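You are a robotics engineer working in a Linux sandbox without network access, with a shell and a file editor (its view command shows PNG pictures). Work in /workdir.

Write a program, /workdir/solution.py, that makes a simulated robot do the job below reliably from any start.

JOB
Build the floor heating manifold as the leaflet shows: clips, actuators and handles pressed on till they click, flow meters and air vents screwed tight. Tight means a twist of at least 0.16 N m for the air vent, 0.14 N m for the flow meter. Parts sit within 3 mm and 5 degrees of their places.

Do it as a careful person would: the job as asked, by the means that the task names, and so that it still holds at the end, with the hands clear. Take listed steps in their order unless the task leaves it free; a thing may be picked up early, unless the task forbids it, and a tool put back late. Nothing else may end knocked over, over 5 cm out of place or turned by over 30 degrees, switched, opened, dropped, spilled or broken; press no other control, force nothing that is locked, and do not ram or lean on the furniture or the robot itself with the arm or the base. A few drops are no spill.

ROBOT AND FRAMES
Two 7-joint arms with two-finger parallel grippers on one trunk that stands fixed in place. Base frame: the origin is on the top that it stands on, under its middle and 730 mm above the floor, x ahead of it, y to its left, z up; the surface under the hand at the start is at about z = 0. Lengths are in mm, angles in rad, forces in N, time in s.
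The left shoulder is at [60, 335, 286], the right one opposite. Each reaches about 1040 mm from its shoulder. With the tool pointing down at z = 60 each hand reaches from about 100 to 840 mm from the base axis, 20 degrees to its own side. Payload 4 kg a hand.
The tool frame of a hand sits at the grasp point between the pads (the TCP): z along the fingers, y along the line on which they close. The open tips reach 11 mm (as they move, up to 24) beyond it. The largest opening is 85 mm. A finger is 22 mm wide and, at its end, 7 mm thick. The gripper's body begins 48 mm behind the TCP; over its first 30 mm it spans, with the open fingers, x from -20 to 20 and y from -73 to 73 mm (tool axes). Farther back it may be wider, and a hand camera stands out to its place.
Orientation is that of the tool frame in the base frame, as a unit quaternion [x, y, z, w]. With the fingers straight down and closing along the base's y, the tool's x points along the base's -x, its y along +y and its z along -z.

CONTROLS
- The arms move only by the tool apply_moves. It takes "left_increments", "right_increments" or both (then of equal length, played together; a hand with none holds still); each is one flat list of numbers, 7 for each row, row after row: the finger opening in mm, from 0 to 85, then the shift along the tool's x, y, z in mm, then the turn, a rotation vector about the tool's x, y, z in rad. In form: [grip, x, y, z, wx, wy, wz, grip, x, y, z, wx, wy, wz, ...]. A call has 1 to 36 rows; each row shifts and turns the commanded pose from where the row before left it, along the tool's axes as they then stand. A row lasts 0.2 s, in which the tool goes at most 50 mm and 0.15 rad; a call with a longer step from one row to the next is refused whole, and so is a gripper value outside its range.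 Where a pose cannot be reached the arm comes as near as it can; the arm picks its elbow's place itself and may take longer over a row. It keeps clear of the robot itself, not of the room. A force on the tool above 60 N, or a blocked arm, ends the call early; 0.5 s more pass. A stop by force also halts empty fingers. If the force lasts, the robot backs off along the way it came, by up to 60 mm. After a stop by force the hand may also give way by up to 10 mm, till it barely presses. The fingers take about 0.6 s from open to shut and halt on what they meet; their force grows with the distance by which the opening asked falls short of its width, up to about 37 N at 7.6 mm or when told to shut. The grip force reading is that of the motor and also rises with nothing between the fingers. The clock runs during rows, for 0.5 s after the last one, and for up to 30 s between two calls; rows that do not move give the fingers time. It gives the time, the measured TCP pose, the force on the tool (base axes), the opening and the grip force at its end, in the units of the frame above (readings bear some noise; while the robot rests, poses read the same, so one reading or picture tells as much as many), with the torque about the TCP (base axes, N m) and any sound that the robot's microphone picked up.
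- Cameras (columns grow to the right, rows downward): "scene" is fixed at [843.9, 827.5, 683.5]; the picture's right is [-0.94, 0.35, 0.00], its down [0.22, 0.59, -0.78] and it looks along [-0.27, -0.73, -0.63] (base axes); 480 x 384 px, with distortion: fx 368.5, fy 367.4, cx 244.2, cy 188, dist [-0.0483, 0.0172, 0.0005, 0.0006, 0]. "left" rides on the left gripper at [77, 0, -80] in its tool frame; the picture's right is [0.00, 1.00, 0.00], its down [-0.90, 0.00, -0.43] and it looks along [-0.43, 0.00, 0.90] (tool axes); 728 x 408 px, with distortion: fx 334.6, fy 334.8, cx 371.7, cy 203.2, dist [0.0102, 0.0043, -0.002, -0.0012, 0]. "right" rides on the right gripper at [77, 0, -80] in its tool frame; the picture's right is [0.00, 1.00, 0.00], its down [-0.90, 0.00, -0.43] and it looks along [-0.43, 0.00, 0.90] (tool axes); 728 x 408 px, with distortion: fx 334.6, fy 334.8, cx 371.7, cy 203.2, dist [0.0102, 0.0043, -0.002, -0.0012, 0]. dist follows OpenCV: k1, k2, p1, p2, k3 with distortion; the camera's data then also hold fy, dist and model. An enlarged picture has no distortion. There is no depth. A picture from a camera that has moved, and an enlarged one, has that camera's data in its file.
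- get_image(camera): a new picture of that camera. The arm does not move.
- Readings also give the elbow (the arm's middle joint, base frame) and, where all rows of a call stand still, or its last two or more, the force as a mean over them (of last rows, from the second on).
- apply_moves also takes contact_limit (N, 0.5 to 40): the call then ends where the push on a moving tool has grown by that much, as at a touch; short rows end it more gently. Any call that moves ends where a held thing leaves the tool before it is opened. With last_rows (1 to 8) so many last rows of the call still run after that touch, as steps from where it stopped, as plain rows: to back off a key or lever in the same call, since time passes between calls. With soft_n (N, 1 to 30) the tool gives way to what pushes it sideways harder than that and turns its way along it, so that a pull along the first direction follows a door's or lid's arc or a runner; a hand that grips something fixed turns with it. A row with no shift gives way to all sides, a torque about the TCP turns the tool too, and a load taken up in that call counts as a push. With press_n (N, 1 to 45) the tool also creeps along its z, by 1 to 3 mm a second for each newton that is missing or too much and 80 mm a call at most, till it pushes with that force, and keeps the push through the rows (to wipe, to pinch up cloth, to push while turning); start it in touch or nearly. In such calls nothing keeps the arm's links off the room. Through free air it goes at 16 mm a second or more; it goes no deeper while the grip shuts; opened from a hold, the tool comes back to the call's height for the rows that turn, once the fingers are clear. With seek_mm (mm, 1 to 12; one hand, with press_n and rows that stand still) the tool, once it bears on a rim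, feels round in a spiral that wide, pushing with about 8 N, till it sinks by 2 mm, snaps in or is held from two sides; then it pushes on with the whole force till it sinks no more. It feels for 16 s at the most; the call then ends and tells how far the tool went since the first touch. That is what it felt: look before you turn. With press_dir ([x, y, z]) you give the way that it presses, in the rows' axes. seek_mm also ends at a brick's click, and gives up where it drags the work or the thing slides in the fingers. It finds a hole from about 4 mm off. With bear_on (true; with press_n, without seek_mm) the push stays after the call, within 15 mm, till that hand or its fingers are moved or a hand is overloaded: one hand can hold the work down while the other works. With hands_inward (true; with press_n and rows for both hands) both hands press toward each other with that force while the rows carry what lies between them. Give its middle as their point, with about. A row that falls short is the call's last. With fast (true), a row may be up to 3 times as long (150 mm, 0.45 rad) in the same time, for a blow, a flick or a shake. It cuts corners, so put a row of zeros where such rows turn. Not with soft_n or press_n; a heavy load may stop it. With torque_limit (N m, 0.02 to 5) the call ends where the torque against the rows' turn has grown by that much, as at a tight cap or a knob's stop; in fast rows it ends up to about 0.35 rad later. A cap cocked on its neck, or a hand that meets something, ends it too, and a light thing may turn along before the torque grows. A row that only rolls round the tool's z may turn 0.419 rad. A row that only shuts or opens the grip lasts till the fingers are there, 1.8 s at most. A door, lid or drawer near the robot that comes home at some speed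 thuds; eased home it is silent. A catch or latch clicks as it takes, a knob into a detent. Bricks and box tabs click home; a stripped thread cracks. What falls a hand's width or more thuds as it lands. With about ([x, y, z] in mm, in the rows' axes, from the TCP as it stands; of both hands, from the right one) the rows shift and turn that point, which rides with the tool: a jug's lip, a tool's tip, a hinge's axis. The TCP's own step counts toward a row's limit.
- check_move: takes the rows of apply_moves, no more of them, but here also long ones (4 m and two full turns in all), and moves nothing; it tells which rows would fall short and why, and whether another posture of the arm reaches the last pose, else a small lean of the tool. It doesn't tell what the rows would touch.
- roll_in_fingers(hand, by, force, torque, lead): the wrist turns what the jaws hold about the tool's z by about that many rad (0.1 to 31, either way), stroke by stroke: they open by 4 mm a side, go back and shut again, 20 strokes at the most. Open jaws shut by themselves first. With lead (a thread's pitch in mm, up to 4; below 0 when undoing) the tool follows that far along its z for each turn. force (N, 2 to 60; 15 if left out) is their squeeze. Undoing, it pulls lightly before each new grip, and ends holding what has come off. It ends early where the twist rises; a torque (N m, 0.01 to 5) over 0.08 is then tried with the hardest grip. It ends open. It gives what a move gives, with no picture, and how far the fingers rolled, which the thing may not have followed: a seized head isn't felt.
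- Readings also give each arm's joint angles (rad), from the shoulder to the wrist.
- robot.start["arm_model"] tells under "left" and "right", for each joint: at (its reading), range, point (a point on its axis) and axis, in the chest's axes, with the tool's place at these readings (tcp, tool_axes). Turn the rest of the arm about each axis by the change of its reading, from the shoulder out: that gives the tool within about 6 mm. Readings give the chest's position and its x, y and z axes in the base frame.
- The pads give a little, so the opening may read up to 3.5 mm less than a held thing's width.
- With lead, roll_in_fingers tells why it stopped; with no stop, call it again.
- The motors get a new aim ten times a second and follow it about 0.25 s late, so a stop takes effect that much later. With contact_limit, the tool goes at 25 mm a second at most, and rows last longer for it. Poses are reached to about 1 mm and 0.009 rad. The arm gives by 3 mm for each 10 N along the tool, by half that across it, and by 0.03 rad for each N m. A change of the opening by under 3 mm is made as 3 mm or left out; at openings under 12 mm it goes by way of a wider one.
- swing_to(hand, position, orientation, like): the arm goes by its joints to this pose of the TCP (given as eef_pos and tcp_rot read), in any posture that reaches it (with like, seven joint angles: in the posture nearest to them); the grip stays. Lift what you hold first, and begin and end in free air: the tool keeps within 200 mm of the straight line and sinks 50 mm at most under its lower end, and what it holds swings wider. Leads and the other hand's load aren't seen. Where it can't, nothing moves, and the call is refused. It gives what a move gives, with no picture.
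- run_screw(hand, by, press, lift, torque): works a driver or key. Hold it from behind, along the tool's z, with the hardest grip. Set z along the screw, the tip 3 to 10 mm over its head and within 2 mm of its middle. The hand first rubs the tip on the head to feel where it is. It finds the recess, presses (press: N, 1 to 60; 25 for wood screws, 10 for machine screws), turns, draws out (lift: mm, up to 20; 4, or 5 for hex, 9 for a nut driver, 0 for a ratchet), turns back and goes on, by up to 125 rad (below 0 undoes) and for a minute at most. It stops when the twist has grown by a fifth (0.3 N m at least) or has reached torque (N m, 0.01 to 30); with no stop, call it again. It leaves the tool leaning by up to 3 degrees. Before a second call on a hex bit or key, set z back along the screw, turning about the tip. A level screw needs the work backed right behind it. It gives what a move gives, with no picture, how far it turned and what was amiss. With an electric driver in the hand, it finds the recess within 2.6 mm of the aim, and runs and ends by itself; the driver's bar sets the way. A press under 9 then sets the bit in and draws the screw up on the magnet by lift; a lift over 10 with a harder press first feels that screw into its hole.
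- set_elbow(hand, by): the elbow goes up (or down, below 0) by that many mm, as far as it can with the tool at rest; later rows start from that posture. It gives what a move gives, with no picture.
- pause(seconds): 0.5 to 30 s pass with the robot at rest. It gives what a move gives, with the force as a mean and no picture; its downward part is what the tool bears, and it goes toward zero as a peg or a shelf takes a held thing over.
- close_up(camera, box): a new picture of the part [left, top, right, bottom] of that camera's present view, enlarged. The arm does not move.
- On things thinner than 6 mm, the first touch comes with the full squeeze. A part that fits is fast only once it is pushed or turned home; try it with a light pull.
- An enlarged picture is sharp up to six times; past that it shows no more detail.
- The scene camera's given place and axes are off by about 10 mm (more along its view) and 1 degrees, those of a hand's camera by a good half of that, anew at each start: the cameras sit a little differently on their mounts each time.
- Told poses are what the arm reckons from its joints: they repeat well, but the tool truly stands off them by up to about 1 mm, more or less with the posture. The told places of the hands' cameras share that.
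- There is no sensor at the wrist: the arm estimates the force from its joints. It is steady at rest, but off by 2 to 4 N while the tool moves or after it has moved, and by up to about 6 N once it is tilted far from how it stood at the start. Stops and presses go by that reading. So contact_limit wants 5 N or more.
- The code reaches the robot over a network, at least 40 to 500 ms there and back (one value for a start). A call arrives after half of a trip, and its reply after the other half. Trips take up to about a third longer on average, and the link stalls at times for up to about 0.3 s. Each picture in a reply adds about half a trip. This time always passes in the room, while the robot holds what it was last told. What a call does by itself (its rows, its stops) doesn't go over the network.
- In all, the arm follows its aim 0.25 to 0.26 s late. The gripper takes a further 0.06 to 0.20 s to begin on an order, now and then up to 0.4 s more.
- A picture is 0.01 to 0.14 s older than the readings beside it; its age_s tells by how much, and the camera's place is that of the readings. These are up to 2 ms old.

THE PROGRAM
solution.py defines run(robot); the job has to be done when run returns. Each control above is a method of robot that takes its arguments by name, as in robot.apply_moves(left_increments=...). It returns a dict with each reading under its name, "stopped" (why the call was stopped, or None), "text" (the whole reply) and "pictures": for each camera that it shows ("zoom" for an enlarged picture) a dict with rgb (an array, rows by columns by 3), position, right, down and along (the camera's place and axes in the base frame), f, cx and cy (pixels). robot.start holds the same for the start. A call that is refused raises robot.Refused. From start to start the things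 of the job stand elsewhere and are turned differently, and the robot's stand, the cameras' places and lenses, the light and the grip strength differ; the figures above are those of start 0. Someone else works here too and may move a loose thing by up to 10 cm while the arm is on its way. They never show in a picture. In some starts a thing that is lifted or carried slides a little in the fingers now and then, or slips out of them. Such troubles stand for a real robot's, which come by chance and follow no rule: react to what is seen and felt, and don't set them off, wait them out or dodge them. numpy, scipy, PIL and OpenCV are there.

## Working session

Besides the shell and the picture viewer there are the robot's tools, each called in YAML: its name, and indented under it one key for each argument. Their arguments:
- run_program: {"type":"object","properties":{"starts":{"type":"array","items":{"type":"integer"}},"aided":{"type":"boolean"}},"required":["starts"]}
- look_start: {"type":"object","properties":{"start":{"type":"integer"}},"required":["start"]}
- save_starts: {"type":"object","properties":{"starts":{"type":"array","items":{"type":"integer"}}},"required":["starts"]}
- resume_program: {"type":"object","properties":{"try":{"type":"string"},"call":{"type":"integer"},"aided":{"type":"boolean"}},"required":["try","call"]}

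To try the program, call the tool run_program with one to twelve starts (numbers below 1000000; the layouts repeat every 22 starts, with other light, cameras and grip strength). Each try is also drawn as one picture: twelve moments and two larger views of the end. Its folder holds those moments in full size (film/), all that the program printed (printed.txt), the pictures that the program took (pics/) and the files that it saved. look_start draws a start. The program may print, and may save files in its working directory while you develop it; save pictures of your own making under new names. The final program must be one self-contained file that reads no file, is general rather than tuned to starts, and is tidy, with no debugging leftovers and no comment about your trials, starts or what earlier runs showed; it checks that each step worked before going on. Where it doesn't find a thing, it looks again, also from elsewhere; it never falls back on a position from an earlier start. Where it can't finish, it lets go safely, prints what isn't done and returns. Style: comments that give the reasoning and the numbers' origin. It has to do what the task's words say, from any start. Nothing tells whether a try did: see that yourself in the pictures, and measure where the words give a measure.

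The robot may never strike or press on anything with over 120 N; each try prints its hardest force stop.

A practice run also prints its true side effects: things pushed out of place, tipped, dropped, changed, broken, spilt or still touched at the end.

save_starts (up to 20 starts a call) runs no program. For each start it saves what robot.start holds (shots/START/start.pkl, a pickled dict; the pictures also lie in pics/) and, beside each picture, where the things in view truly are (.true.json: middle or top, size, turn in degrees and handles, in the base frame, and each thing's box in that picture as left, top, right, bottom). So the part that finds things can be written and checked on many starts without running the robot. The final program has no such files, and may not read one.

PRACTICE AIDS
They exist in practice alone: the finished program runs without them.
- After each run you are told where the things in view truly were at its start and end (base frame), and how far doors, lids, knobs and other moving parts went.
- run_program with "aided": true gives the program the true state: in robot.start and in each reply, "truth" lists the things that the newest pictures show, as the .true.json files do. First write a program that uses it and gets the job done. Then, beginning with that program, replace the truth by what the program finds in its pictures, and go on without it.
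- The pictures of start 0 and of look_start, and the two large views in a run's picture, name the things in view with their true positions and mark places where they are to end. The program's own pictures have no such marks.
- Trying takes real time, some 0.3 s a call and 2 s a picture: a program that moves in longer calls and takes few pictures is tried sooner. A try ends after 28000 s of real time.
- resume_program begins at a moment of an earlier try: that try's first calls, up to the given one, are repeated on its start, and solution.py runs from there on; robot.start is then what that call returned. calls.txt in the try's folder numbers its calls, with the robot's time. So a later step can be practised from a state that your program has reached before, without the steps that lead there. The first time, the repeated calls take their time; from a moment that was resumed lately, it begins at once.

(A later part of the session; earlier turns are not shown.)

```bash
cd /workdir; cat dev/60_job.py
```

```text
# ---------------------------------------------------------------------------------------------
# The job.
# ---------------------------------------------------------------------------------------------

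@dataclasses.dataclass
class Seat:
    """Where a part goes: on which bar, how far along it, and how high its underside is over the bar's top."""

    kind: Kind
    bar: str
    x: float
    height: float

    def __str__(self):
        return f'{self.kind.name} at {self.x:.0f} mm on the {BARS[self.bar].name}'


SEATS = ([Seat(CLIP, bar, x, -22.3) for bar in BAR_Y for x in (-SADDLE_X, SADDLE_X)]
         + [Seat(METER, 'red', x, 4) for x in PORTS_X]
         + [Seat(VENT, bar, VENT_X, 4) for bar in BAR_Y]
         + [Seat(ACTUATOR, 'blue', x, 4) for x in PORTS_X]
         + [Seat(HANDLES[bar], bar, SPINDLE_X, 6) for bar in BAR_Y]
         + [Seat(THERMOMETERS[bar], bar, POCKET_X, 3) for bar in BAR_Y])

# The wrist's twist reads to about 0.05 N m, so the twist asked for lies well over what counts as tight.
TIGHT = {METER: 0.14 + 0.11, VENT: 0.16 + 0.11}
ATTEMPTS = 7  # at each step


class Job:
    def __init__(self, robot):
        self.robot, self.bench = robot, None
        self.arms = [Arm(robot, 'left'), Arm(robot, 'right')]
        self.busy = list(self.arms)  # the arms that aren't parked
        self.bars_to_do, self.to_do = list(BAR_Y), list(SEATS)

    # ----- Moving about -----

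    def relief(self):
        return Relief(self.bench, self.bench.besides()) if self.bench and self.bench.bars else Unseen

    def park(self, arm):
        """Takes an arm up and out to its own side."""
        if arm in self.busy:
            yaw = np.clip(arm.sign * wrap(yaw_of(arm.aim @ DOWN) - arm.sign * 2.5) + 2.5, 0.5, 4) * arm.sign
            arm.fly(self.relief(), shift(380, 560 * arm.sign, 330) @ turn(Z, yaw) @ DOWN)
            self.busy.remove(arm)

    def use(self, arm):
        for other in self.arms:
            if other is not arm:
                self.park(other)
        self.busy = [arm]
        return arm

    def hover(self, arm, relief, T, least=45):
        """Goes to above a pose, where the hand and its load are clear of all that is near."""
        top = raised(T, max(relief.rise(T, arm.points) + 14, least))
        self.use(arm).fly(relief, top, T)
        return top[2, 3] - T[2, 3]

    # ----- Looking -----

    def view(self, arm, point, distance, yaw):
        relief, options = self.relief(), []
        for off in (0, -0.3, 0.3, -0.6, 0.6, -1, 1):
            options += [(cost + 2 * abs(off), T) for cost, T in viewpoints(arm, relief, point, distance, [yaw + off])]
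        if not options:
            raise Stuck('a place is out of sight')
        self.use(arm).fly(relief, min(options, key=lambda option: option[0])[1])
        return arm.look()

    def views_round(self, arm, x, y, distance, quarters):
        """Pictures of a place in the kit's frame, with the hand turned outward by so many quarter turns."""
        point, ahead = apply(self.bench.frame, (x, y, MAT_TOP)), yaw_of(self.bench.frame) - np.pi / 2
        return [self.view(arm, point, distance, ahead + arm.sign * quarter * np.pi / 2) for quarter in quarters]

    def survey(self):
        """Finds the plate, calibrates the cameras on it, and finds all the rest."""
        for arm in self.arms:
            arm.slide(raised(arm.aim, max(330 - arm.aim[2, 3], 1)))
        wide, plates = {}, []
        for arm in self.arms:
            places = ((480, 0), (480, 220 * arm.sign), (480, -180 * arm.sign), (640, 0), (330, 0))
            sightings = (find_plate(self.view(arm, np.array([x, y, 0]), 460, 0.4 * arm.sign)) for x, y in places)
            plate = plates[0] if plates else next(filter(None, sightings), None)
            if not plate:
                raise Stuck('the plate is nowhere to be seen')
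            self.bench = Bench(plate)
            views = self.views_round(arm, 0, -40, 430, (0, 1, 2))
            seen = [(view, plate) for view in views if (plate := find_plate(view))]
            if len(seen) < 2:
                raise Stuck('the plate shows too badly to calibrate on')
            plate, _ = calibrate(*zip(*seen))
            wide[arm] = views + self.views_round(arm, 330 * arm.sign, -20, 430, (3, 2, 1, 0))
            fit(plate, wide[arm], (3, 2, 2, 1.5, 1, 0.8, 0.6, 0.5), LEVEL, calibrate=True)
            plates.append(plate)
        views = sum(wide.values(), [])
        for view in views:
            view.forget()
        fit(plates[0], views, doubt=LEVEL)
        self.bench = bench = Bench(plates[0])
        bench.furniture.append(find_leaflet(views, bench)[0])
        middle = [view for arm in self.arms for view in wide[arm][:3]]
        bench.bars = {colour: find_bar(colour, middle, bench) for colour in BAR_Y}
        for bar in bench.bars.values():
            bar.checked = bar.quality > GOOD
        for arm in self.arms:
            self.update(wide[arm][3:], apply(bench.frame, (400 * arm.sign, 0, 0)), 350)
        self.update(middle, bench.frame[:3, 3], 280)
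        # Now that nothing is in doubt below, closer pictures settle how each camera is tilted.
        for arm in self.arms[::-1]:
            close = [self.views_round(arm, x * arm.sign, -30, 220, [quarter])[0] for x, quarter in ((110, 0.5), (-60, 2))]
            fit(Thing(PLATE, bench.plate.T), wide[arm] + close, (1.5, 1, 0.8, 0.6, 0.5), LEVEL, calibrate=True)

    def update(self, views, centre, radius, doubted=()):
        """Brings what is known of the loose parts near a point up to date from new pictures.

        Parts that are still plainly where they were stay; the doubted ones must also beat other poses.
        """
        bench = self.bench
        near = [t for t in bench.loose if np.linalg.norm((t.middle - centre)[:2]) < radius and sum(v.sees(t.middle[None])[0] for v in views) > 1]
        for thing in near:
            refine(thing, [v for v in views if v.sees(thing.middle[None])[0]], bench.besides(thing, bench.woodwork))
        rivals = [t for t in near if t.quality < SURE or t in doubted]
        bench.loose = [t for t in bench.loose if t not in rivals]
        kinds = list(dict.fromkeys(seat.kind for seat in self.to_do))
        found = find_parts(views, bench, centre, radius, bench.besides(bench.woodwork), kinds, rivals)
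        for thing in near + found:
            settle(thing, bench)
        for view in views:
            view.forget()
        # There are no more parts than seats; of more, the least sure are gone from there or never were.
        things = sorted(bench.loose + found, key=lambda t: -t.quality)
        bench.loose = [t for kind in kinds for t in [t for t in things if t.kind is kind][:1 + sum(s.kind is kind for s in self.to_do)]]

    def inspect(self, point, doubted=(), radius=110):
        """Looks closely at a place from three sides."""
        relief, views = self.relief(), []
        options = {arm: viewpoints(arm, relief, point, 200, np.radians(np.arange(0, 360, 30))) for arm in self.arms}
        arm = min(self.arms, key=lambda arm: sum(sorted([cost for cost, _ in options[arm]] + [9] * 16)[:16]) - 6 * (arm in self.busy))
        if not options[arm]:
            raise Stuck('a place is out of sight')
        self.use(arm).fingers(85)
        for _ in range(3):
            def cost(option):
                apart = [angle_between((option[1] @ Camera.TOLD)[:3, 2], view.pose[:3, 2]) for view in views]
                return option[0] + 0.1 * np.abs(arm.posture(option[1])[0] - arm.joints).sum() + 8 * sum(max(0.75 - a, 0) for a in apart)

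            arm.fly(relief, min(options[arm], key=cost)[1])
            views.append(arm.look())
        self.update(views, point, radius, doubted)
        for thing in self.bench.loose:
            thing.checked = np.linalg.norm((thing.middle - point)[:2]) < 25 or thing.checked

    def search(self, kind, thorough):
        """Looks for a missing part, over the whole table."""
        def found():
            return any(t.kind is kind for t in self.bench.loose)

        places = [(x, y, 330, 230) for x in (330, -330, 0, -560) for y in (-130, 110)] if thorough else [(x, -20, 400, 350) for x in (330, -360, 0)]
        for x, y, distance, radius in places:
            point = apply(self.bench.frame, (x, y, 0))
            arm = min(self.arms, key=lambda arm: np.linalg.norm(point - arm.shoulder))
            self.use(arm).fingers(85)
            with contextlib.suppress(Stuck):
                self.update(self.views_round(arm, x, y, distance, (0, 1, 2, 3)), point, radius)
            if found():
                return True
        return False

    # ----- Taking and putting down -----

    def take(self, arm, thing, grasp):
        thing.checked = False
        self.use(arm).fingers(grasp.opening)
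        height = self.hover(arm, self.relief(), thing.T @ grasp.tool)
        # A last look, in the posture of the grasp, takes out the arm's own error and shows if the part was moved.
        seen = Thing(thing.kind, thing.T)
        refine(seen, [arm.look(thing.middle, 2 * thing.kind.shape.radius + 50)], self.bench.besides(thing, self.bench.woodwork), doubt=LEVEL)
        if seen.quality < GOOD + 0.05 or not is_same(thing.kind, seen.T, thing.T, 4, 0.15):
            raise Stuck(f'the {thing.kind.name} is not where it was')
        thing.T = seen.T
        T = raised(thing.T @ grasp.tool, 0.6)  # the arm ends a descent about that much low
        if not arm.is_at(raised(T, height), 2):
            arm.slide(raised(T, height))
        if not arm.slide(T, 4, contact_limit=8) and arm.tool[2, 3] > T[2, 3] + 1.5:
            raise Stuck(f'the hand met something on its way down to the {thing.kind.name}')
        arm.fingers(0)
        if abs(arm.opening - grasp.width) > 3.2:
            arm.fingers(grasp.opening)
            raise Stuck(f'the fingers missed the {thing.kind.name}')
        # The pads centre the part between them; the other ways it stays as far off as the tool is.
        off = (inv(arm.tool) @ thing.T @ grasp.tool)[:3, 3] * [1, 0, 1]
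        arm.load, arm.grasp = Thing(thing.kind, shift(*off) @ inv(grasp.tool)), grasp
        self.bench.loose = [t for t in self.bench.loose if t is not thing]
        arm.slide(raised(arm.aim, height), 12)

    def check_load(self, arm):
        """Looks whether the part still sits in the fingers as it was taken; if it slid, notes how it sits now."""
        load = arm.load
        if not arm.holds:
            raise Stuck(f'the {load.kind.name} slipped out of the fingers')
        view = arm.look(apply(arm.tool, load.middle), 2 * load.kind.shape.radius + 30)
        view.tool = np.eye(4)
        trials = [Thing(load.kind, shift(*down * arm.tool[2, :3] * [-1, 0, -1]) @ load.T) for down in (0, 4, 8)]
        seen = max(trials, key=lambda t: refine(t, [view], doubt=np.array([3, 0.5, 3, 0.01, 0.15, 0.01])))
        if seen.quality > GOOD and not is_same(load.kind, seen.T, load.T, 1.8, 0.06):
            load.T = seen.T

    def put_down(self, arm, T):
        """Sets the load down on the table, with the tool at about T."""
        goal = T @ inv(arm.grasp.tool)
        height = self.hover(arm, self.relief(), T, 25)
        self.check_load(arm)
        T = goal @ inv(arm.load.T)
        if arm.slide(raised(T, 7), 4, contact_limit=8):
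            arm.slide(raised(T, -1.5), 1, contact_limit=5)
        if arm.tool[2, 3] > T[2, 3] + 5:
            raise Stuck(f'something is in the way of the {arm.load.kind.name}')
        thing = Thing(arm.load.kind, arm.tool @ arm.load.T)
        settle(thing, self.bench)
        thing.quality, thing.checked = SURE, thing.tilt < 0.1  # what lies may roll
        self.bench.loose.append(thing)
        self.let_go(arm, max(Relief(self.bench, [thing]).rise(arm.tool, hand_points(arm.grasp.opening)) + 15, height))

    def let_go(self, arm, height):
        arm.fingers(arm.grasp.opening)
        arm.load = None
        if not arm.is_at(arm.aim, 1.2):  # what was left of a push has let the tool spring forward
            arm.aim = arm.tool
        arm.slide(raised(arm.aim, height), 12)

    def shift_part(self, plan, thing):
        _, arm, grasp, T = plan
        self.take(arm, thing, grasp)
        self.put_down(arm, T)

    def recover(self):
        """After a mishap: lifts the hand clear, puts down what it still holds, or looks for what it lost."""
        for arm in self.busy:
            if arm.load and not arm.holds:
                arm.load, where = None, arm.tool[:3, 3] * [1, 1, 0] + 25 * Z
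                arm.slide(raised(arm.aim, 60))
                self.inspect(where, radius=160)
                continue
            arm.slide(raised(arm.aim, np.clip(self.relief().rise(arm.aim, arm.points) + 15, 1, 150)), 8)
            if arm.load and arm.load.kind in LOOSE:
                thing = Thing(arm.load.kind, arm.tool @ arm.load.T)
                ups = np.vstack([Z, *thing.kind.sides])
                arm.grasp = dataclasses.replace(arm.grasp, tool=inv(arm.load.T), up=ups[(ups @ arm.load.T[2, :3]).argmin()])
                planner = Planner(self.bench, self.arms, thing)
                spots = [spot for spot in planner.spots(arm, thing.middle) if np.linalg.norm((spot[1] - thing.middle)[:2]) > 50]
                T = planner.put_downs(arm, arm.grasp, spots)[0] if spots else None
                if T is None:
                    raise Stuck(f'there is no free place for the {thing.kind.name}')
                self.put_down(arm, T)

    # ----- Getting a part ready -----

    def fetch(self, seat):
        """Gets a part for a seat into a hand, upright and held from above; gives that arm."""
        bench, kind = self.bench, seat.kind
        for _ in range(12):
            things = [t for t in bench.loose if t.kind is kind]
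            if not things:
                if not (self.search(kind, False) or self.search(kind, True)):
                    raise Stuck(f'no {kind.name} is to be found')
                continue
            thing = min(things, key=lambda t: self.effort(t, seat)) if len(things) > 1 else things[0]
            if not thing.checked:
                self.inspect(thing.middle, [thing])
                continue
            planner = Planner(bench, self.arms, thing)
            picks = self.top_picks(planner, seat)
            if picks:
                _, arm, grasp = picks[0]
                self.take(arm, thing, grasp)
                return arm
            plan = self.next_move(planner, self.home(seat)[:3, 3])
            if plan:
                self.shift_part(plan, thing)
            else:
                self.make_room(thing)
        raise Stuck(f'no {kind.name} could be stood up')

    def next_move(self, planner, toward):
        """The move that stands a part up, or else one that lays it where that is easier."""
        sides = planner.thing.kind.sides
        stand = planner.move(Z, toward)
        if not len(sides) or (stand and stand[0] < 10):
            return stand
        lay = planner.move(sides, toward)
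        return lay if lay and (not stand or lay[0] + 4 < stand[0]) else stand

    def make_room(self, thing):
        """Takes away the nearest neighbour that can be taken."""
        near = sorted(self.bench.loose, key=lambda t: np.linalg.norm(t.middle - thing.middle))
        for other in near[1:4]:
            plan = self.next_move(Planner(self.bench, self.arms, other), other.middle)
            if plan and not other.checked:
                return self.inspect(other.middle, [other])
            if plan:
                return self.shift_part(plan, other)
        thing.checked = False
        raise Stuck(f'there is no way to take the {thing.kind.name}')

    def top_picks(self, planner, seat):
        def also(arm, grasp):
            T = planner.thing.T @ grasp.tool
            turning = np.abs(arm.posture(T)[0] - arm.joints).sum()
            return self.tool_at_seat(arm, T, seat)[0] + 0.05 * turning + 0.6 * (arm not in self.busy)

        return planner.picks(top_grasps(seat.kind), also) if planner.thing.tilt < 0.45 else []

    def tool_at_seat(self, arm, taken, seat):
        """The cost and the pose of holding a part at its seat, closing across the bar; a dial keeps its turn."""
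        weight = 10 if seat.kind in THERMOMETERS.values() else 0.1
        poses = [self.home(seat) @ shift(z=seat.kind.hold[0]) @ turn(Z, a) @ DOWN for a in (0, np.pi)]
        return min(((arm.cost(raised(T, 60), T) + weight * angle_between(T[:3, 0], taken[:3, 0]), T) for T in poses), key=lambda o: o[0])

    def effort(self, thing, seat):
        """About how hard a part is to get at; one that has just been checked is preferred, a doubtful one isn't."""
        planner = Planner(self.bench, self.arms, thing)
        plan = (0,) if self.top_picks(planner, seat) else planner.move(Z, self.home(seat)[:3, 3]) or (20 + thing.tilt,)
        return plan[0] + 100 * max(SURE - thing.quality, 0) - 3 * thing.checked

    # ----- Fitting -----

    def home(self, seat):
        return self.bench.bars[seat.bar].T @ shift(seat.x, 0, seat.height)

    def take_bar(self, colour, home):
        bar = self.bench.bars[colour]
        if not bar.checked:
            views = self.views_round(self.use(self.busy[0]), 0, -80, 400, (0, 1, 2))
            refine(bar, views, spreads=(8, 5, 3, 2, 1.2, 0.8, 0.5))
            bar = self.bench.bars[colour] = max(bar, find_bar(colour, views, self.bench), key=lambda t: t.quality)
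        # The valve puts the bar's balance 28 mm off its middle.
        options = [(arm.cost(bar.T @ grasp.tool, raised(home @ grasp.tool, 60), home @ grasp.tool) - (arm in self.busy), arm, grasp)
                   for arm in self.arms for grasp in top_grasps(bar.kind, -28)]
        _, arm, grasp = min(options, key=lambda option: option[0])
        self.take(arm, bar, grasp)
        return arm

    def lay_bar(self, colour):
        """Lifts a bar into its saddles."""
        home = self.bench.frame @ shift(0, BAR_Y[colour], BAR_IN_SADDLES)
        arm = next((arm for arm in self.arms if arm.load), None) or self.take_bar(colour, home)
        bar, T = self.bench.bars[colour], home @ arm.grasp.tool
        arm.slide(raised(T, 40), 25)  # its underside clears the saddles' cheeks from 18 mm on
        if not arm.holds:
            raise Stuck(f'the {bar.kind.name} slipped out of the fingers')
        arm.slide(raised(T, -5), 2.5, contact_limit=8)
        arm.slide(raised(arm.aim, -1))
        self.let_go(arm, 90)
        bar.T = home
        refine(bar, [arm.look()], doubt=LEVEL, spreads=(5, 3, 2, 1.2, 0.8, 0.5))
        if bar.quality < GOOD or not is_same(bar.kind, bar.T, home, 1.8, 0.02):
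            raise Stuck(f'the {bar.kind.name} lies off its place')

    def seat_in(self, view, seat, part):
        """A seat's pose as one picture shows it, which takes out the arm's error in that posture."""
        bar = Thing(BARS[seat.bar], self.bench.bars[seat.bar].T)
        fit(bar, [view], (1.5, 1, 0.7, 0.5, 0.5), np.array([1, 1, 0.2, 0.001, 0.001, 0.002]), self.bench.fitted + [part])
        return bar.T @ shift(seat.x, 0, seat.height)

    def mount(self, arm, seat):
        """Puts the part in a hand on its seat and makes it fast."""
        bench, kind, load, home = self.bench, seat.kind, arm.load, self.home(seat)
        load.T = load.T @ arm.grasp.tool @ inv(top_grasps(kind)[0].tool)  # the same pose, but for the part's symmetry
        arm.grasp = top_grasps(kind)[0]
        T = self.tool_at_seat(arm, arm.aim, seat)[1]
        spin = inv(home) @ T @ inv(arm.grasp.tool)
        height = self.hover(arm, self.relief(), T, 30)
        self.check_load(arm)
        T = self.seat_in(arm.look(home[:3, 3], 150), seat, Thing(kind, arm.tool @ load.T)) @ spin @ inv(load.T)
        arm.clicked = False
        arm.slide(raised(T, height - 10), 5)
        arm.slide(raised(T, -2), 1.6, contact_limit=5)
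        if not arm.holds:
            raise Stuck(f'the {kind.name} slipped out of the fingers')
        if kind in TIGHT:
            self.screw(arm, T, TIGHT[kind])
        elif kind in THERMOMETERS.values():
            self.seek(arm, T, 2.5)
        else:
            self.press(arm, T)
        self.let_go(arm, height + 5)
        view = arm.look(home[:3, 3], 150)
        part = Thing(kind, self.seat_in(view, seat, Thing(kind, home)))
        refine(part, [view], bench.fixed, doubt=np.array([0.5, 0.5, 3, 0.03, 0.03, 0.1]))
        bench.fitted.append(Thing(kind, home))

    def seek(self, arm, T, gap):
        """Feels for the seat if the part has touched more than gap mm above its place."""
        if arm.tool[2, 3] > T[2, 3] + gap:
            arm.stay(3, press_n=9, seek_mm=4)
            arm.stay(3, press_n=2)
            if arm.tool[2, 3] > T[2, 3] + gap:
                raise Stuck(f'the {arm.load.kind.name} does not find its seat')

    def press(self, arm, T):
        """Presses a part on, harder and harder, till it clicks."""
        self.seek(arm, T, 3.5)
        for force in (25, 36, 45):
            if not arm.clicked:
                arm.stay(5, press_n=force)
        if not arm.clicked:  # the force reads up to 4 N high; 3 mm more of the arm's give make 10 N
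            arm.play([(0, 0, 1, 0, 0, 0)] * 3 + [np.zeros(6)] * 2)
        arm.stay(5, press_n=2)
        if not arm.clicked:
            raise Stuck(f'the {arm.load.kind.name} does not click')

    def screw(self, arm, T, torque):
        """Turns a part till the twist rises to torque; its thread has three turns of 1.5 mm."""
        self.seek(arm, T, 6.5)
        tight = any(arm.roll(31, torque=torque, lead=1.5) for _ in range(3))
        if not tight or abs(arm.tool[2, 3] - T[2, 3]) > 2:
            print('SCREW', tight, arm.tool[2, 3] - T[2, 3])

    def persist(self, what, step):
        """Does a step, with new attempts after mishaps."""
        for attempt in range(ATTEMPTS):
            try:
                if attempt:
                    self.recover()
                return step()
            except Stuck as why:
                print(f'{what}: {why}')
        raise Stuck(f'{what}: gave up')

    def work(self):
        if not self.bench:
            self.persist('survey', self.survey)
        for colour in list(self.bars_to_do):
            self.persist(BARS[colour].name, lambda: self.lay_bar(colour))
            self.bars_to_do.remove(colour)
        for seat in list(self.to_do):
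            self.persist(seat, lambda: self.mount(self.fetch(seat), seat))
            self.to_do.remove(seat)

    def leave(self):
        """Puts down what a hand may still hold, and takes both hands away."""
        with contextlib.suppress(Stuck):
            if any(arm.load for arm in self.arms):
                self.recover()
        for arm in self.arms:
            with contextlib.suppress(Stuck):
                self.park(arm)


def run(robot):
    job = Job(robot)
    try:
        job.work()
    except Stuck as why:
        print(why)
    job.leave()
    undone = [BARS[colour].name for colour in job.bars_to_do] + [str(seat) for seat in job.to_do]
    print('Not done: ' + '; '.join(undone) if undone else 'The manifold is built.')
```

```bash
cd /workdir; cat dev/90_dev.py build.py dev/v0.py lg.sh mounts.sh show.py; ls runs
```

```text
# ======== development harness ========
import pickle, time, traceback
np.set_printoptions(precision=1, suppress=True, linewidth=200)
LOG = open('log.txt', 'w', buffering=1); CALLS = [0]; VIEWS = []; JOB = [None]; LAST = [85]; PICS = [0]
BEGUN = time.time(); TIMES = {}
_print = print
def log(*a): _print(*a, file=LOG)
def print(*a): log('!! #%d' % CALLS[0], *a)
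KINDS = {k.name: k for k in [*LOOSE, *BARS.values(), PLATE, WOODWORK, LEAFLET, TRUNK]}
def pack(ts): return [(t.kind.name, t.T.tolist(), float(t.quality)) for t in ts]
def unpack(ts):
    out = []
    for n, T, q in ts:
        out.append(Thing(KINDS[n], np.array(T))); out[-1].quality = q
    return out
def desc(t):
    b = JOB[0].bench
    return '%s%s t%d q%.2f' % (t.kind.name, b.local(t.middle) if b else '', np.degrees(t.tilt), t.quality)
class Spy:
    def __init__(s, r): s.r = r; s.start = r.start; s.Refused = r.Refused
    def __getattr__(s, name):
        def call(**kw):
            if time.time() - BEGUN > CAP: raise TimeUp()
            CALLS[0] += 1
            t0 = time.time()
            try: d = getattr(s.r, name)(**kw); TIMES[name] = TIMES.get(name, 0) + time.time() - t0
            except s.Refused as e:
                a = JOB[0].arms[kw.get('hand') == 'right']; CALLS[0] -= 1
                log('   REFUSED', name, e, a.joints.round(2).tolist(), np.round(kw.get('like', 0), 2).tolist(), a.tool[:3, 3], np.array(kw.get('position', 0))); raise
            TIMES['sim'] = d.get('clock', TIMES.get('sim', 0))
            side = kw.get('hand') or ('left' if 'left_increments' in kw else 'right' if 'right_increments' in kw else None)
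            opts = {k: v for k, v in kw.items() if k not in ('left_increments', 'right_increments', 'hand', 'position', 'orientation', 'like')}
            shut = name == 'apply_moves' and len(kw[side + '_increments']) == 7 and kw[side + '_increments'][0] == 0 and not any(kw[side + '_increments'])
            if side and ((opts and opts != {'contact_limit': 8}) or d['stopped'] or d.get('heard') or (shut and LAST[0] != 0)):
                b = JOB[0].bench; p = np.array(d[side + '_eef_pos'])
                extra = ' | '.join(l for l in d['text'].split('\n') if not l.startswith(('left', 'right', 'clock', 'chest', 'truth')))
                extra = 'STOP' if 'force on the tool changed' in extra and 'heard' not in extra else extra[:420]
                log('   #%d' % CALLS[0], name[:5], side[0], opts, b.local(p) if b else p, 'F', np.array(d[side + '_contact_force']), 'Mz %.2f' % d[side + '_ft_torque'][2], 'w', d[side + '_opening'], extra)
            if name == 'apply_moves': LAST[0] = kw[side + '_increments'][0]
            return d
        return call
def wrap_method(cls, name, before=None, after=None):
    f = getattr(cls, name)
    def g(*a, **k):
        if before: before(*a, **k)
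        r = f(*a, **k)
        if after: after(r, *a, **k)
        return r
    setattr(cls, name, g)
def state(j):
    b = j.bench
    return dict(cams=[(a.camera.mount.tolist(), a.camera.mat.tolist()) for a in j.arms], grips=[a.grip for a in j.arms], busy=[j.arms.index(a) for a in j.busy],
                furniture=pack(b.furniture), bars={c: pack([t]) for c, t in b.bars.items()}, fitted=pack(b.fitted), loose=pack(b.loose),
                bars_to_do=list(j.bars_to_do), to_do=[SEATS.index(s) for s in j.to_do], calls=CALLS[0],
                loads=[a.load and (pack([a.load]), (a.grasp.tool.tolist(), a.grasp.width, a.grasp.opening)) for a in j.arms])
def restore(j, S):
    for a, (m, mat), g, l in zip(j.arms, S['cams'], S['grips'], S['loads']):
        a.camera.mount, a.camera.mat, a.grip = np.array(m), np.array(mat), g
        if l: a.load = unpack(l[0])[0]; a.grasp = Grasp(np.array(l[1][0]), *l[1][1:])
    j.busy = [j.arms[i] for i in S['busy']]; f = unpack(S['furniture']); j.bench = b = Bench(f[0]); b.furniture = f; b.woodwork = f[1]
    b.bars = {c: unpack(t)[0] for c, t in S['bars'].items()}
    for t in b.bars.values(): t.checked = True
    b.fitted = unpack(S['fitted']); b.loose = unpack(S['loose'])
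    j.bars_to_do = S['bars_to_do']; j.to_do = [SEATS[i] for i in S['to_do']]; CALLS[0] = S['calls']
    for a in j.arms: a.whole = View(j.robot.get_image(camera=a.side)['pictures'][a.side], a.camera, a.tool[:3, 3], a.opening)
def checkpoint(j, what):
    log('== #%d %s (cpu %.0f, pics %d, %.0f s, sim %.0f)' % (CALLS[0], what, time.process_time(), PICS[0], time.time() - BEGUN, TIMES.get('sim', 0)))
    with open('states.txt', 'a') as f: f.write(repr(state(j)) + '\n')
def saw(v, arm, *a, **k):
    PICS[0] += 1; v.tag = CALLS[0]
    with open('views.pkl', 'ab') as f:
        pickle.dump(dict(tag=v.tag, side=arm.side, tool=v.tool, opening=float(v.opening), f=v.f, centre=v.centre, scale=v.scale, mount=arm.camera.mount, mat=arm.camera.mat,
                         png=cv2.imencode('.png', v.rgba)[1].tobytes()), f)
def record(what, views, things, **more):
    with open('fits.pkl', 'ab') as f: pickle.dump(dict(what=what, tags=[v.tag for v in views], things=pack(things), **more), f)
wrap_method(Arm, 'look', after=saw)
wrap_method(Job, 'survey', after=lambda r, j: log('survey', j.bench.frame[:3, 3], '%.1f' % np.degrees(yaw_of(j.bench.frame)), [desc(t) for t in [*j.bench.bars.values(), j.bench.furniture[-1]]], '\n  ' + '; '.join(map(desc, j.bench.loose))))
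wrap_method(Job, 'lay_bar', before=lambda j, c: checkpoint(j, 'bar ' + c))
wrap_method(Job, 'fetch', before=lambda j, s: checkpoint(j, 'fetch %s' % s))
wrap_method(Job, 'mount', before=lambda j, a, s: checkpoint(j, 'mount %s' % s))
def updated(r, j, views, centre, radius, *a):
    near = [t for t in j.bench.loose if np.linalg.norm((t.middle - centre)[:2]) < radius]
    record('update', views, near, centre=centre)
    if radius < 200: log('  #%d update' % CALLS[0], j.bench.local(centre)[:2], '; '.join(map(desc, sorted(near, key=lambda t: np.linalg.norm(t.middle - centre)))))
wrap_method(Job, 'update', after=updated)
wrap_method(Job, 'take', before=lambda j, a, t, g: log('  take', a.side[0], desc(t), 'w%d/%d c%.1f lean %d z %.1f' % (g.width, g.opening, g.cost, np.degrees(angle_between((t.T @ g.tool)[:3, 2], -Z)) * np.sign((t.T @ g.tool)[2, 0]), (t.T @ g.tool)[2, 3])))
wrap_method(Job, 'put_down', before=lambda j, a, T: log('  put', j.bench.local(T[:3, 3]), 'lean %d' % (np.degrees(angle_between(T[:3, 2], -Z)) * np.sign(T[2, 0])), 'tilt %d' % np.degrees(Thing(a.load.kind, T @ a.load.T).tilt)))
_refine = refine
def refine(thing, views, others=(), **o):
    T0 = thing.T; m0 = thing.middle; q = _refine(thing, views, others, **o)
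    if len(views) == 1 and 'doubt' in o:
        inhand = np.allclose(views[0].tool, np.eye(4)); K = np.eye(4) if inhand else JOB[0].bench.frame
        record('hand' if inhand else 'one', views, [thing], before=T0)
        log('   #%d %s %s q%.2f' % (CALLS[0], 'hand' if inhand else 'see', thing.kind.name, q), (thing.middle - m0) @ K[:3, :3], np.degrees(rotvec(thing.T @ inv(T0))))
    return q
_fit = fit
def fit(thing, views, *a, **k):
    m0 = thing.middle; q = _fit(thing, views, *a, **k)
    if len(a) == 3 and len(views) == 1:
        record('one', views, [thing]); log('   #%d local bar %.2f' % (CALLS[0], q), (thing.middle - m0) @ JOB[0].bench.frame[:3, :3])
    return q
wrap_method(Arm, 'swing', before=lambda a, T, q: log('   swing', a.side[0], a.joints, q, 'off %.1f' % np.linalg.norm(a.tool[:3, 3] - T[:3, 3])))
def run(robot):
    j = JOB[0] = Job(Spy(robot))
    try:
        if RESUME: restore(j, RESUME)
        EXTRA(j)
    except Exception:
        log(''.join(l for l in traceback.format_exc().splitlines(True) if l.startswith('  File') or not l.startswith(' '))[-900:])
    import resource; log('== end #%d cpu %.0f pics %d' % (CALLS[0], time.process_time(), PICS[0]), {k: int(v) for k, v in TIMES.items()}, resource.getrusage(0).ru_maxrss // 1000, 'MB')
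ATTEMPTS = 4; CAP = 100 * 60
class TimeUp(Exception): pass
def EXTRA(j):
    if not j.bench: j.survey()
    for colour in list(j.bars_to_do):
        j.persist(BARS[colour].name, lambda: j.lay_bar(colour)); j.bars_to_do.remove(colour)
    fails = 0
    for seat in list(j.to_do):
        try:
            j.persist(seat, lambda: j.mount(j.fetch(seat), seat)); j.to_do.remove(seat)
        except Stuck as e:
            print('GAVE UP', e); fails += 1
            if fails > 2: break
            j.recover()
    j.leave(); log('LEFT', [str(s) for s in j.to_do])
RESUME = None
"""build.py [final] | [RUN CALL] [extra.py]"""
import sys,glob,ast
a=sys.argv[1:]
parts=[open(f).read().strip('\n') for f in sorted(glob.glob('dev/[0-8][0-9]_*.py'))]
s=parts[0]+'\n\n'+'\n\n\n'.join(parts[1:])+'\n'
if a[:1]!=['final']:
    s+='\n\n'+open('dev/90_dev.py').read()
    for x in a:
        if x.endswith('.py'): s+=open(x).read()
    if a and not a[0].endswith('.py'):
        S=[l for l in open(f'runs/{a[0]}/states.txt') if f"'calls': {a[1]}," in l][-1]
        s+='RESUME = '+S
open('solution.py','w').write(s); compile(s,'s','exec'); print(len(s.split('\n')),'lines')
# offline access to a run's views and fits
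import sys,pickle,time,glob,ast; sys.path.insert(0,'.')
for f in sorted(glob.glob('dev/[0-8][0-9]_*.py')): exec(compile(open(f).read(),f,'exec'))
from tool_mont import mont
np.set_printoptions(precision=2,suppress=True,linewidth=170)
KINDS = {k.name: k for k in [*LOOSE, *BARS.values(), PLATE, WOODWORK, LEAFLET, TRUNK]}
def unpack(ts):
    out = []
    for n, T, q in ts:
        out.append(Thing(KINDS[n], np.array(T))); out[-1].quality = q
    return out
def many(f):
    out=[]
    with open(f,'rb') as h:
        while True:
            try: out.append(pickle.load(h))
            except EOFError: return out
class Run:
    def __init__(s,name):
        s.d='runs/'+name; s.raw={v['tag']:v for v in many(s.d+'/views.pkl')}; s.fits=many(s.d+'/fits.pkl')
        try: s.states=[ast.literal_eval(l.replace('np.float64','').replace('np.int64','')) for l in open(s.d+'/states.txt')]
        except FileNotFoundError: s.states=[]
    def bench(s,tag=0):
        S=([x for x in s.states if x['calls']<=tag] or s.states[:1])[-1]; f=unpack(S['furniture']); b=Bench(f[0]); b.furniture=f; b.woodwork=f[1]
        b.bars={c:unpack(t)[0] for c,t in S['bars'].items()}; b.fitted=unpack(S['fitted']); b.loose=unpack(S['loose']); b.S=S; return b
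    def view(s,tag,final=True):
        r=s.raw[tag]; v=View.__new__(View); c=Camera(); c.mount,c.mat=r['mount'],r['mat']
        if final and s.states: c.mount,c.mat=map(np.array,s.bench(tag).S['cams'][r['side']=='right'])
        v.tool,v.camera,v.opening,v.f,v.centre,v.scale=r['tool'],c,r['opening'],r['f'],r['centre'],r['scale']
        v.rgba=cv2.imdecode(np.frombuffer(r['png'],'u1'),-1); v.tag=tag; return v
    def fit(s,tag):
        f=[f for f in s.fits if tag in f['tags']][-1]; vs=[s.view(t) for t in f['tags']]
        if f['what']=='hand':
            for v in vs: v.tool=np.eye(4)
        return vs,unpack(f['things']),f
def outl(t,view,sp):
    sh=t.kind.shape
    if None in sh.colours and t.kind in (WOODWORK,LEAFLET): sh=Shape([('red',c) for _,c in sh.solids])
    o=outline(sh,inv(view.pose)@t.T,sp)
    return [] if o is None else view.project(apply(t.T,o[0])).clip(-999,2000)
def draw(view,things,sp=3,col=(0,255,0),k=1):
    im=cv2.resize(view.rgba[:,:,2::-1],None,fx=k,fy=k,interpolation=cv2.INTER_CUBIC); im=(255*(im/255.)**0.8).astype('u1')
    for t in things:
        for p in outl(t,view,sp): cv2.circle(im,tuple(np.round(((p+.5)*k-.5)*16).astype(int)),12,col,-1,cv2.LINE_AA,4)
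    return im
def crop(view,P,things=(),size=90,out=240):
    c=view.project(np.array(P,float)); h=size/2*view.f/np.linalg.norm(view.pose[:3,3]-P); sc=out/(2*h)
    M=np.array([[sc,0,out/2-sc*c[0]],[0,sc,out/2-sc*c[1]]])
    im=cv2.warpAffine(np.ascontiguousarray(view.rgba[:,:,2::-1]),M,(out,out),flags=cv2.INTER_CUBIC); im=(255*(im/255.)**0.7).astype('u1')
    for t in things:
        for p in outl(t,view,size/45): cv2.circle(im,tuple(np.round((M@[*p,1])*16).astype(int)),12,(0,255,0),-1,cv2.LINE_AA,4)
    return im
def desc(t,b): return '%s%s t%d q%.2f' % (t.kind.name, b.local(t.middle).round(1), np.degrees(t.tilt), t.quality)
d=${1:-$(ls -d /workdir/runs/* | tail -1)}; echo $d; cut -c1-${W:-330} $d/log.txt
# mounts.sh RUN PATTERN : the log of mount steps
awk -v pat="$2" '/^==/{p=($0 ~ "mount " pat)} p' runs/$1/log.txt | awk '/ hand /{n++; if(n%3!=1) next} {print}' | sed -e "s/'by': 31, 'force': 20, //; s/, 'lead': 1.5//; s/'contact_limit'/cl/; s/the twist at the wrist rose to the torque asked for/TORQ/; s/ (cpu.*//" | cut -c1-${W:-190}
"""show.py RUN scale cols tag... : views with their fits"""
exec(open('dev/v0.py').read())
r=Run(sys.argv[1]); ims=[]
for tag in map(int,sys.argv[4:]):
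    try:
        vs,ts,f=r.fit(tag); ims+=[draw(v,ts,2.5) for v in vs if v.tag==tag or (f['what']=='update' and tag==f['tags'][-1])]
    except IndexError: ims.append(draw(r.view(tag),[]))
mont(ims,int(sys.argv[3]),'v/m1.png',float(sys.argv[2]))
002_start1
003_start0
004_start0
005_start0
006_start0
007_start0
008_start0
009_start0
009_start1
009_start2
009_start3
009_start4
009_start5
009_start6
009_start7
009_start8
009_start9
010_start0
011_start0
012_start0
013_start0
014_start0
015_start0
016_start0
017_start0
018_start0
019_start0
019_start1
019_start2
019_start3
019_start4
019_start5
019_start6
019_start7
019_start8
019_start9
```

```bash
cd /workdir; for s in 0 1 2 3 4 5 6 7 8 9; do echo "--- $s"; grep -E '^!!|^== end|^LEFT' runs/019_start$s/log.txt | cut -c1-170 | head -14; done; ls runs/019_start2; grep -c . runs/019_start2/calls.txt; awk '{print $3}' runs/019_start2/calls.txt | sort | uniq -c | sort -rn | head; head -5 runs/019_start2/calls.txt | cut -c1-200
```

```text
--- 0
!! #53 flow bar: the flow bar slipped out of the fingers
!! #71 flow bar: the hand met something on its way down to the flow bar
!! #81 flow bar: the hand met something on its way down to the flow bar
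!! #91 flow bar: the hand met something on its way down to the flow bar
== end #91 cpu 45 pics 35 {'apply_moves': 402, 'sim': 230, 'get_image': 50, 'close_up': 6} 352 MB
--- 1
!! #105 clip at -110 mm on the flow bar: the clip does not click
!! #127 clip at -110 mm on the flow bar: the clip does not click
!! #136 clip at -110 mm on the flow bar: the clip is not where it was
!! #160 clip at -110 mm on the flow bar: the clip does not click
!! #160 GAVE UP clip at -110 mm on the flow bar: gave up
!! #183 clip at 110 mm on the flow bar: the clip does not click
!! #192 clip at 110 mm on the flow bar: the clip is not where it was
!! #281 clip at 110 mm on the return bar: the clip is not where it was
!! #471 flow meter at -25 mm on the flow bar: the flow meter does not find its seat
!! #551 flow meter at -75 mm on the flow bar: the flow meter does not find its seat
!! #571 flow meter at -75 mm on the flow bar: the flow meter does not find its seat
!! #592 SCREW True 4.073209426870051
== end #770 cpu 182 pics 189 {'apply_moves': 3737, 'sim': 2253, 'get_image': 133, 'close_up': 183, 'swing_to': 23, 'roll_in_fingers': 1681} 350 MB
--- 2
!! #261 SCREW True -2.3427979372143994
!! #378 SCREW True -2.626115776472062
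LEFT []
== end #799 cpu 156 pics 199 {'apply_moves': 3435, 'sim': 2169, 'get_image': 113, 'close_up': 146, 'swing_to': 30, 'roll_in_fingers': 1830} 350 MB
--- 3
!! #93 clip at -110 mm on the flow bar: the clip does not click
!! #115 clip at -110 mm on the flow bar: the clip does not click
!! #137 clip at -110 mm on the flow bar: the clip does not click
!! #161 clip at -110 mm on the flow bar: the clip does not click
!! #161 GAVE UP clip at -110 mm on the flow bar: gave up
!! #371 flow meter at -25 mm on the flow bar: the flow meter does not find its seat
!! #545 SCREW True 2.1432157292225895
!! #672 actuator at -25 mm on the return bar: the actuator is not where it was
== end #714 cpu 149 pics 173 {'apply_moves': 3566, 'sim': 2225, 'get_image': 122, 'close_up': 175, 'swing_to': 36, 'roll_in_fingers': 1896} 350 MB
--- 4
!! #106 clip at -110 mm on the flow bar: the clip does not click
!! #115 clip at -110 mm on the flow bar: the clip is not where it was
!! #178 clip at -110 mm on the flow bar: the clip does not click
!! #190 clip at -110 mm on the flow bar: the clip is not where it was
!! #190 GAVE UP clip at -110 mm on the flow bar: gave up
!! #334 flow meter at 75 mm on the flow bar: a move was stopped: stopped in row 17 (left hand): the held thing left the tool; the commanded pose is now the measured one
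!! #401 SCREW True 5.070866687574579
!! #457 flow meter at -25 mm on the flow bar: the flow meter does not find its seat
!! #458 flow meter at -25 mm on the flow bar: a move fell short
!! #461 flow meter at -25 mm on the flow bar: a swing fell short
!! #464 flow meter at -25 mm on the flow bar: a swing fell short
!! #464 GAVE UP flow meter at -25 mm on the flow bar: gave up
== end #465 cpu 136 pics 119 {'apply_moves': 2528, 'sim': 1297, 'get_image': 128, 'close_up': 121, 'swing_to': 42, 'roll_in_fingers': 386} 350 MB
--- 5
!! #218 clip at 110 mm on the return bar: a swing was refused: it found no way there; nothing moved
!! #328 flow meter at 25 mm on the flow bar: the flow meter is not where it was
!! #528 air vent at 145 mm on the return bar: the air vent is not where it was
== end #884 cpu 185 pics 217 {'apply_moves': 3650, 'sim': 2346, 'get_image': 123, 'close_up': 139, 'swing_to': 36, 'roll_in_fingers': 1821} 350 MB
--- 6
!! #193 clip at 110 mm on the return bar: a move was stopped: stopped in row 29 (right hand): the held thing left the tool; the commanded pose is now the measured one
!! #282 flow meter at 75 mm on the flow bar: the flow meter is not where it was
!! #500 air vent at 145 mm on the flow bar: the air vent slipped out of the fingers
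!! #521 air vent at 145 mm on the flow bar: a swing was refused: it found no way there; nothing moved
!! #522 air vent at 145 mm on the flow bar: a swing was refused: it found no way there; nothing moved
!! #523 air vent at 145 mm on the flow bar: a swing was refused: it found no way there; nothing moved
!! #523 GAVE UP air vent at 145 mm on the flow bar: gave up
== end #524 cpu 131 pics 135 {'apply_moves': 2567, 'sim': 1606, 'get_image': 121, 'close_up': 95, 'swing_to': 33, 'roll_in_fingers': 1209} 350 MB
--- 7
!! #145 clip at -110 mm on the return bar: a move was stopped: stopped in row 29 (right hand): the held thing left the tool; the commanded pose is now the measured one
!! #227 clip at 110 mm on the return bar: the clip is not where it was
!! #242 clip at 110 mm on the return bar: a move was stopped: stopped in row 28 (right hand): the held thing left the tool; the commanded pose is now the measured one
!! #377 flow meter at -25 mm on the flow bar: the flow meter is not where it was
!! #486 air vent at 145 mm on the flow bar: a move was stopped: stopped in row 4 (left hand): the held thing left the tool; the commanded pose is now the measured one
!! #619 actuator at 75 mm on the return bar: a move was stopped: stopped in row 5 (right hand): the held thing left the tool; the commanded pose is now the measured one
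!! #680 actuator at 25 mm on the return bar: a move was stopped: stopped in row 20 (right hand): the held thing left the tool; the commanded pose is now the measured one
!! #734 actuator at -25 mm on the return bar: a move was stopped: stopped in row 1 (right hand): the held thing left the tool; the commanded pose is now the measured one
!! #849 red handle at -193 mm on the flow bar: a move was stopped: stopped in row 22 (right hand): the held thing left the tool; the commanded pose is now the measured on
== end #890 cpu 177 pics 232 {'apply_moves': 3695, 'sim': 2369, 'get_image': 169, 'swing_to': 10, 'close_up': 160, 'roll_in_fingers': 1785} 349 MB
--- 8
!! #129 clip at 110 mm on the flow bar: something is in the way of the clip
!! #211 clip at 110 mm on the return bar: a swing fell short
!! #297 flow meter at 75 mm on the flow bar: the flow meter slipped out of the fingers
!! #627 SCREW True 2.0093947457377084
!! #659 actuator at 75 mm on the return bar: a move was stopped: stopped in row 8 (right hand): the held thing left the tool; the commanded pose is now the measured one
== end #872 cpu 189 pics 225 {'apply_moves': 3637, 'sim': 2361, 'get_image': 143, 'swing_to': 79, 'close_up': 125, 'roll_in_fingers': 1821} 349 MB
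--- 9
!! #331 flow meter at -25 mm on the flow bar: something is in the way of the flow meter
!! #468 air vent at 145 mm on the flow bar: a move was stopped: stopped in row 5 (left hand): the held thing left the tool; the commanded pose is now the measured one
!! #531 air vent at 145 mm on the return bar: the air vent slipped out of the fingers
!! #600 actuator at 75 mm on the return bar: the actuator slipped out of the fingers
!! #821 red handle at -193 mm on the flow bar: a move was stopped: stopped in row 11 (right hand): the held thing left the tool; the commanded pose is now the measured on
== end #824 cpu 170 pics 209 {'apply_moves': 3687, 'sim': 2407, 'get_image': 155, 'close_up': 158, 'swing_to': 26, 'roll_in_fingers': 1799} 350 MB
calls.txt
film
film.png
fits.pkl
log.txt
pics
printed.txt
solution.py
states.txt
views.pkl
799
    799 s
1 0.8 s apply_moves
2 1.7 s apply_moves
3 4.3 s apply_moves
4 6.4 s apply_moves
5 6.5 s get_image
```

```bash
cd /workdir; W=200 sh lg.sh runs/019_start2 | awk 'NR>3' | sed -e "s/'by': 31, 'force': 20, //; s/, 'lead': 1.5//; s/'contact_limit'/cl/" | sed -n '1,75p'
```

```text
== #43 bar red (cpu 35, pics 19, 301 s, sim 115)
  take l flow bar[ -28.7 -128.2   52.2] t0 q0.52 w30/48 c0.0 lean 0 z 62.2
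   #46 see flow bar q0.56 [ 1.1 -0.5 -0. ] [ 0.1 -0.   0. ]
   #48 apply l {} [ -26.5 -128.3   62.2] F [-0.3 -1.4  3.5] Mz 0.15 w 29.9 
   #51 apply l {cl: 8} [-27.6  47.9  72.9] F [ 1.5 -3.5 -2. ] Mz 0.18 w 29.9 STOP
   #56 see flow bar q0.60 [-0.3 -0.   0.1] [ 0.  -0.   0.1]
== #56 bar blue (cpu 35, pics 21, 370 s, sim 139)
  take l return bar[ -28.6 -194.6   52.1] t0 q0.47 w30/48 c0.0 lean 0 z 62.1
   #58 see return bar q0.59 [ 1.1 -0.1  0.3] [ 0.1 -0.   0. ]
   #60 apply l {} [ -26.8 -194.3   62. ] F [ 2.8 -2.2  0.2] Mz 0.09 w 29.9 
   #63 apply l {cl: 8} [-27.5 -48.1  72.8] F [ 1.7 -1.  -4.6] Mz 0.09 w 29.9 STOP
   #68 see return bar q0.58 [-0.  -0.6  0.1] [ 0.1 -0.  -0. ]
== #68 fetch clip at -110 mm on the flow bar (cpu 36, pics 23, 435 s, sim 159)
  #75 update [-316.6 -112.7] clip[-316.3 -113.7   29. ] t0 q0.68; red handle[-358.7 -120.    23.5] t89 q0.80; clip[-274.3 -143.9   24. ] t90 q0.67; clip[-350.7 -210.5   24. ] t90 q0.73
  take r clip[-316.3 -113.7   29. ] t0 q0.68 w48/64 c0.3 lean 0 z 43.0
   #78 see clip q0.78 [ 0.3  0.  -0.2] [ 0.   0.  -0.1]
   #80 apply r {} [-316.  -113.5   42.9] F [-0.4 -0.9  1.7] Mz 0.25 w 48.4 
== #81 mount clip at -110 mm on the flow bar (cpu 41, pics 27, 510 s, sim 194)
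   #83 hand clip q0.79 [-1.1  0.1  1.1] [-0.   1.6  0. ]
   #83 hand clip q0.79 [-1.2  0.1 -2.7] [-0.   1.5  0. ]
   #83 hand clip q0.20 [ 1.7 -0.3 -2.9] [ 0.1 -5.3 -0. ]
   #84 local bar 0.56 [-1.1  0.5  0. ]
   #86 apply r {cl: 5} [-111.2   48.    84.2] F [-1.1  2.2  4.1] Mz 0.22 w 48.4 STOP
   #87 apply r {'press_n': 25} [-110.5   47.3   84.2] F [-5.5 -1.6 25.9] Mz 0.15 w 48.4 
   #88 apply r {'press_n': 36} [-110.7   47.8   83.1] F [-7.  -3.6 34.6] Mz 0.15 w 48.4 heard: snap
   #89 apply r {'press_n': 2} [-110.7   47.8   83.1] F [1.  3.5 1.4] Mz 0.16 w 48.4 
   #93 local bar 0.64 [-1.1  0.5  0.1]
   #93 see clip q0.75 [ 0.2 -0.4 -0.1] [0.4 0.3 0.9]
== #93 fetch clip at 110 mm on the flow bar (cpu 41, pics 30, 582 s, sim 211)
  #101 update [-274.3 -143.9] clip[-274.3 -143.7   24. ] t89 q0.72; red handle[-358.5 -119.9   23.5] t90 q0.83; clip[-350.9 -210.6   24. ] t89 q0.60
  take r clip[-274.3 -143.7   24. ] t89 q0.72 w48/64 c1.1 lean -35 z 42.7
   #104 see clip q0.84 [-0.6 -0.5 -0.1] [-0.  -0.   0.2]
   #107 apply r {} [-262.  -140.9   41.3] F [-3.2  1.3  0.7] Mz 0.57 w 48.4 
  put [-278.1 -144.9   42.1] lean 54 tilt 0
   swing r [-0.5  1.3 -0.7  1.1 -0.2  1.3  2.1] [-0.3  1.2 -0.3  1.2 -0.6  1.3  2.3] off 2.9
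   #112 hand clip q0.65 [-2.9 -0.1  3. ] [-0.2 -2.6  0.2]
   #112 hand clip q0.67 [ 0.  -0.2  1.1] [-0.2 -2.6  0.2]
   #112 hand clip q0.71 [ 2.9 -0.3 -0.6] [-0.1 -2.2  0.3]
   #114 apply r {cl: 5} [-278.4 -145.1   45.5] F [2.  0.1 2.5] Mz 0.33 w 48.4 
  take r clip[-259.9 -139.8   29. ] t0 q0.55 w48/64 c0.3 lean 0 z 43.0
   #118 see clip q0.82 [-0.7 -1.5 -0.1] [ 0.   0.  -4.3]
   #121 apply r {} [-261.1 -141.1   44.2] F [-1.1 -1.   2. ] Mz 0.14 w 48.4 
== #122 mount clip at 110 mm on the flow bar (cpu 48, pics 36, 728 s, sim 271)
   #124 hand clip q0.79 [-0.8  0.1  0.8] [-0.1  1.6  0. ]
   #124 hand clip q0.79 [-0.9  0.1 -3. ] [-0.1  1.5  0. ]
   #124 hand clip q0.17 [ 1.  -0.2 -1.8] [ 0.1 -2.1  0.1]
   #125 local bar 0.49 [-0.8 -0.   0.1]
   #127 apply r {cl: 5} [108.7  47.5  85.6] F [-0.5  0.8  3.2] Mz 0.03 w 48.4 STOP
   #128 apply r {'press_n': 25} [109.   47.4  84.6] F [-4.9 -6.7 26. ] Mz 0.19 w 48.4 heard: snap
   #129 apply r {'press_n': 2} [108.9  47.4  84.7] F [1.7 2.5 2. ] Mz 0.20 w 48.4 
   #133 local bar 0.44 [-0.9  0.1  0.1]
   #133 see clip q0.77 [ 0.2 -0.5 -0.1] [ 0.  -0.3  0.3]
== #133 fetch clip at -110 mm on the return bar (cpu 49, pics 39, 790 s, sim 288)
   swing r [ 0.1  0.7  0.3  1.4 -0.2  1.   1.3] [-0.3  0.7 -0.4  1.4  0.3  1.   0.9] off 3.9
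  #142 update [-434.7 -141.9] clip[-433.6 -142.1   24. ] t89 q0.71; red handle[-358.2 -120.2   23.5] t90 q0.82; actuator[-436.4  -59.2   34. ] t89 q0.68; blue handle[-459.9 -234.5    8.5] t90 q0.85; c
  take r clip[-433.6 -142.1   24. ] t89 q0.71 w48/64 c1.0 lean -40 z 41.5
   #145 see clip q0.83 [ 0.3  0.4 -0.2] [-0.   0.1 -0.2]
   #147 apply r {} [-446.  -148.6   41.8] F [-0.1 -0.9  0.7] Mz 0.06 w 48.4 
  put [-275.2 -148.8   43.7] lean 49 tilt 0
   #150 hand clip q0.69 [-1.   0.2  0.7] [-0.1  0.   0.2]
   #150 hand clip q0.71 [ 1.7  0.1 -0.8] [-0.1  1.8  0.2]
   #150 hand clip q0.69 [ 3.8 -0.1 -2.6] [-0.1 -0.2  0.2]
   #152 apply r {cl: 5} [-276.1 -149.1   44.4] F [0.9 1.1 1.6] Mz 0.10 w 48.4 
  take r clip[-260.4 -140.3   29. ] t0 q0.55 w48/64 c0.3 lean 0 z 43.0
   #156 see clip q0.84 [-1.2 -1.3 -0.3] [ 0.   0.  -0.2]
   #158 apply r {} [-262.  -141.2   43.4] F [-1.   0.7  1.4] Mz 0.32 w 48.4 
== #159 mount clip at -110 mm on the return bar (cpu 55, pics 45, 930 s, sim 344)
   #161 hand clip q0.79 [-0.4  0.1  0.9] [-0.3  1.5  0.2]
   #161 hand clip q0.79 [-0.5  0.1 -3. ] [-0.3  1.4  0.2]
   #161 hand clip q0.18 [ 0.4 -0.  -0.1] [ 0.1 -1.1  0.1]
   #162 local bar 0.67 [-1.3  0.8  0. ]
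   #164 apply r {cl: 5} [-111.4  -47.9   85.2] F [-1.1  0.6  2.7] Mz 0.17 w 48.4 STOP
   #165 apply r {'press_n': 25} [-111.5  -48.3   83.8] F [-6.5 -4.9 23.5] Mz 0.09 w 48.4 heard: snap
   #166 apply r {'press_n': 2} [-111.5  -48.3   83.8] F [ 0.5 -0.8  0.7] Mz 0.12 w 48.4 
   #170 local bar 0.68 [-1.2  0.6  0.1]
```

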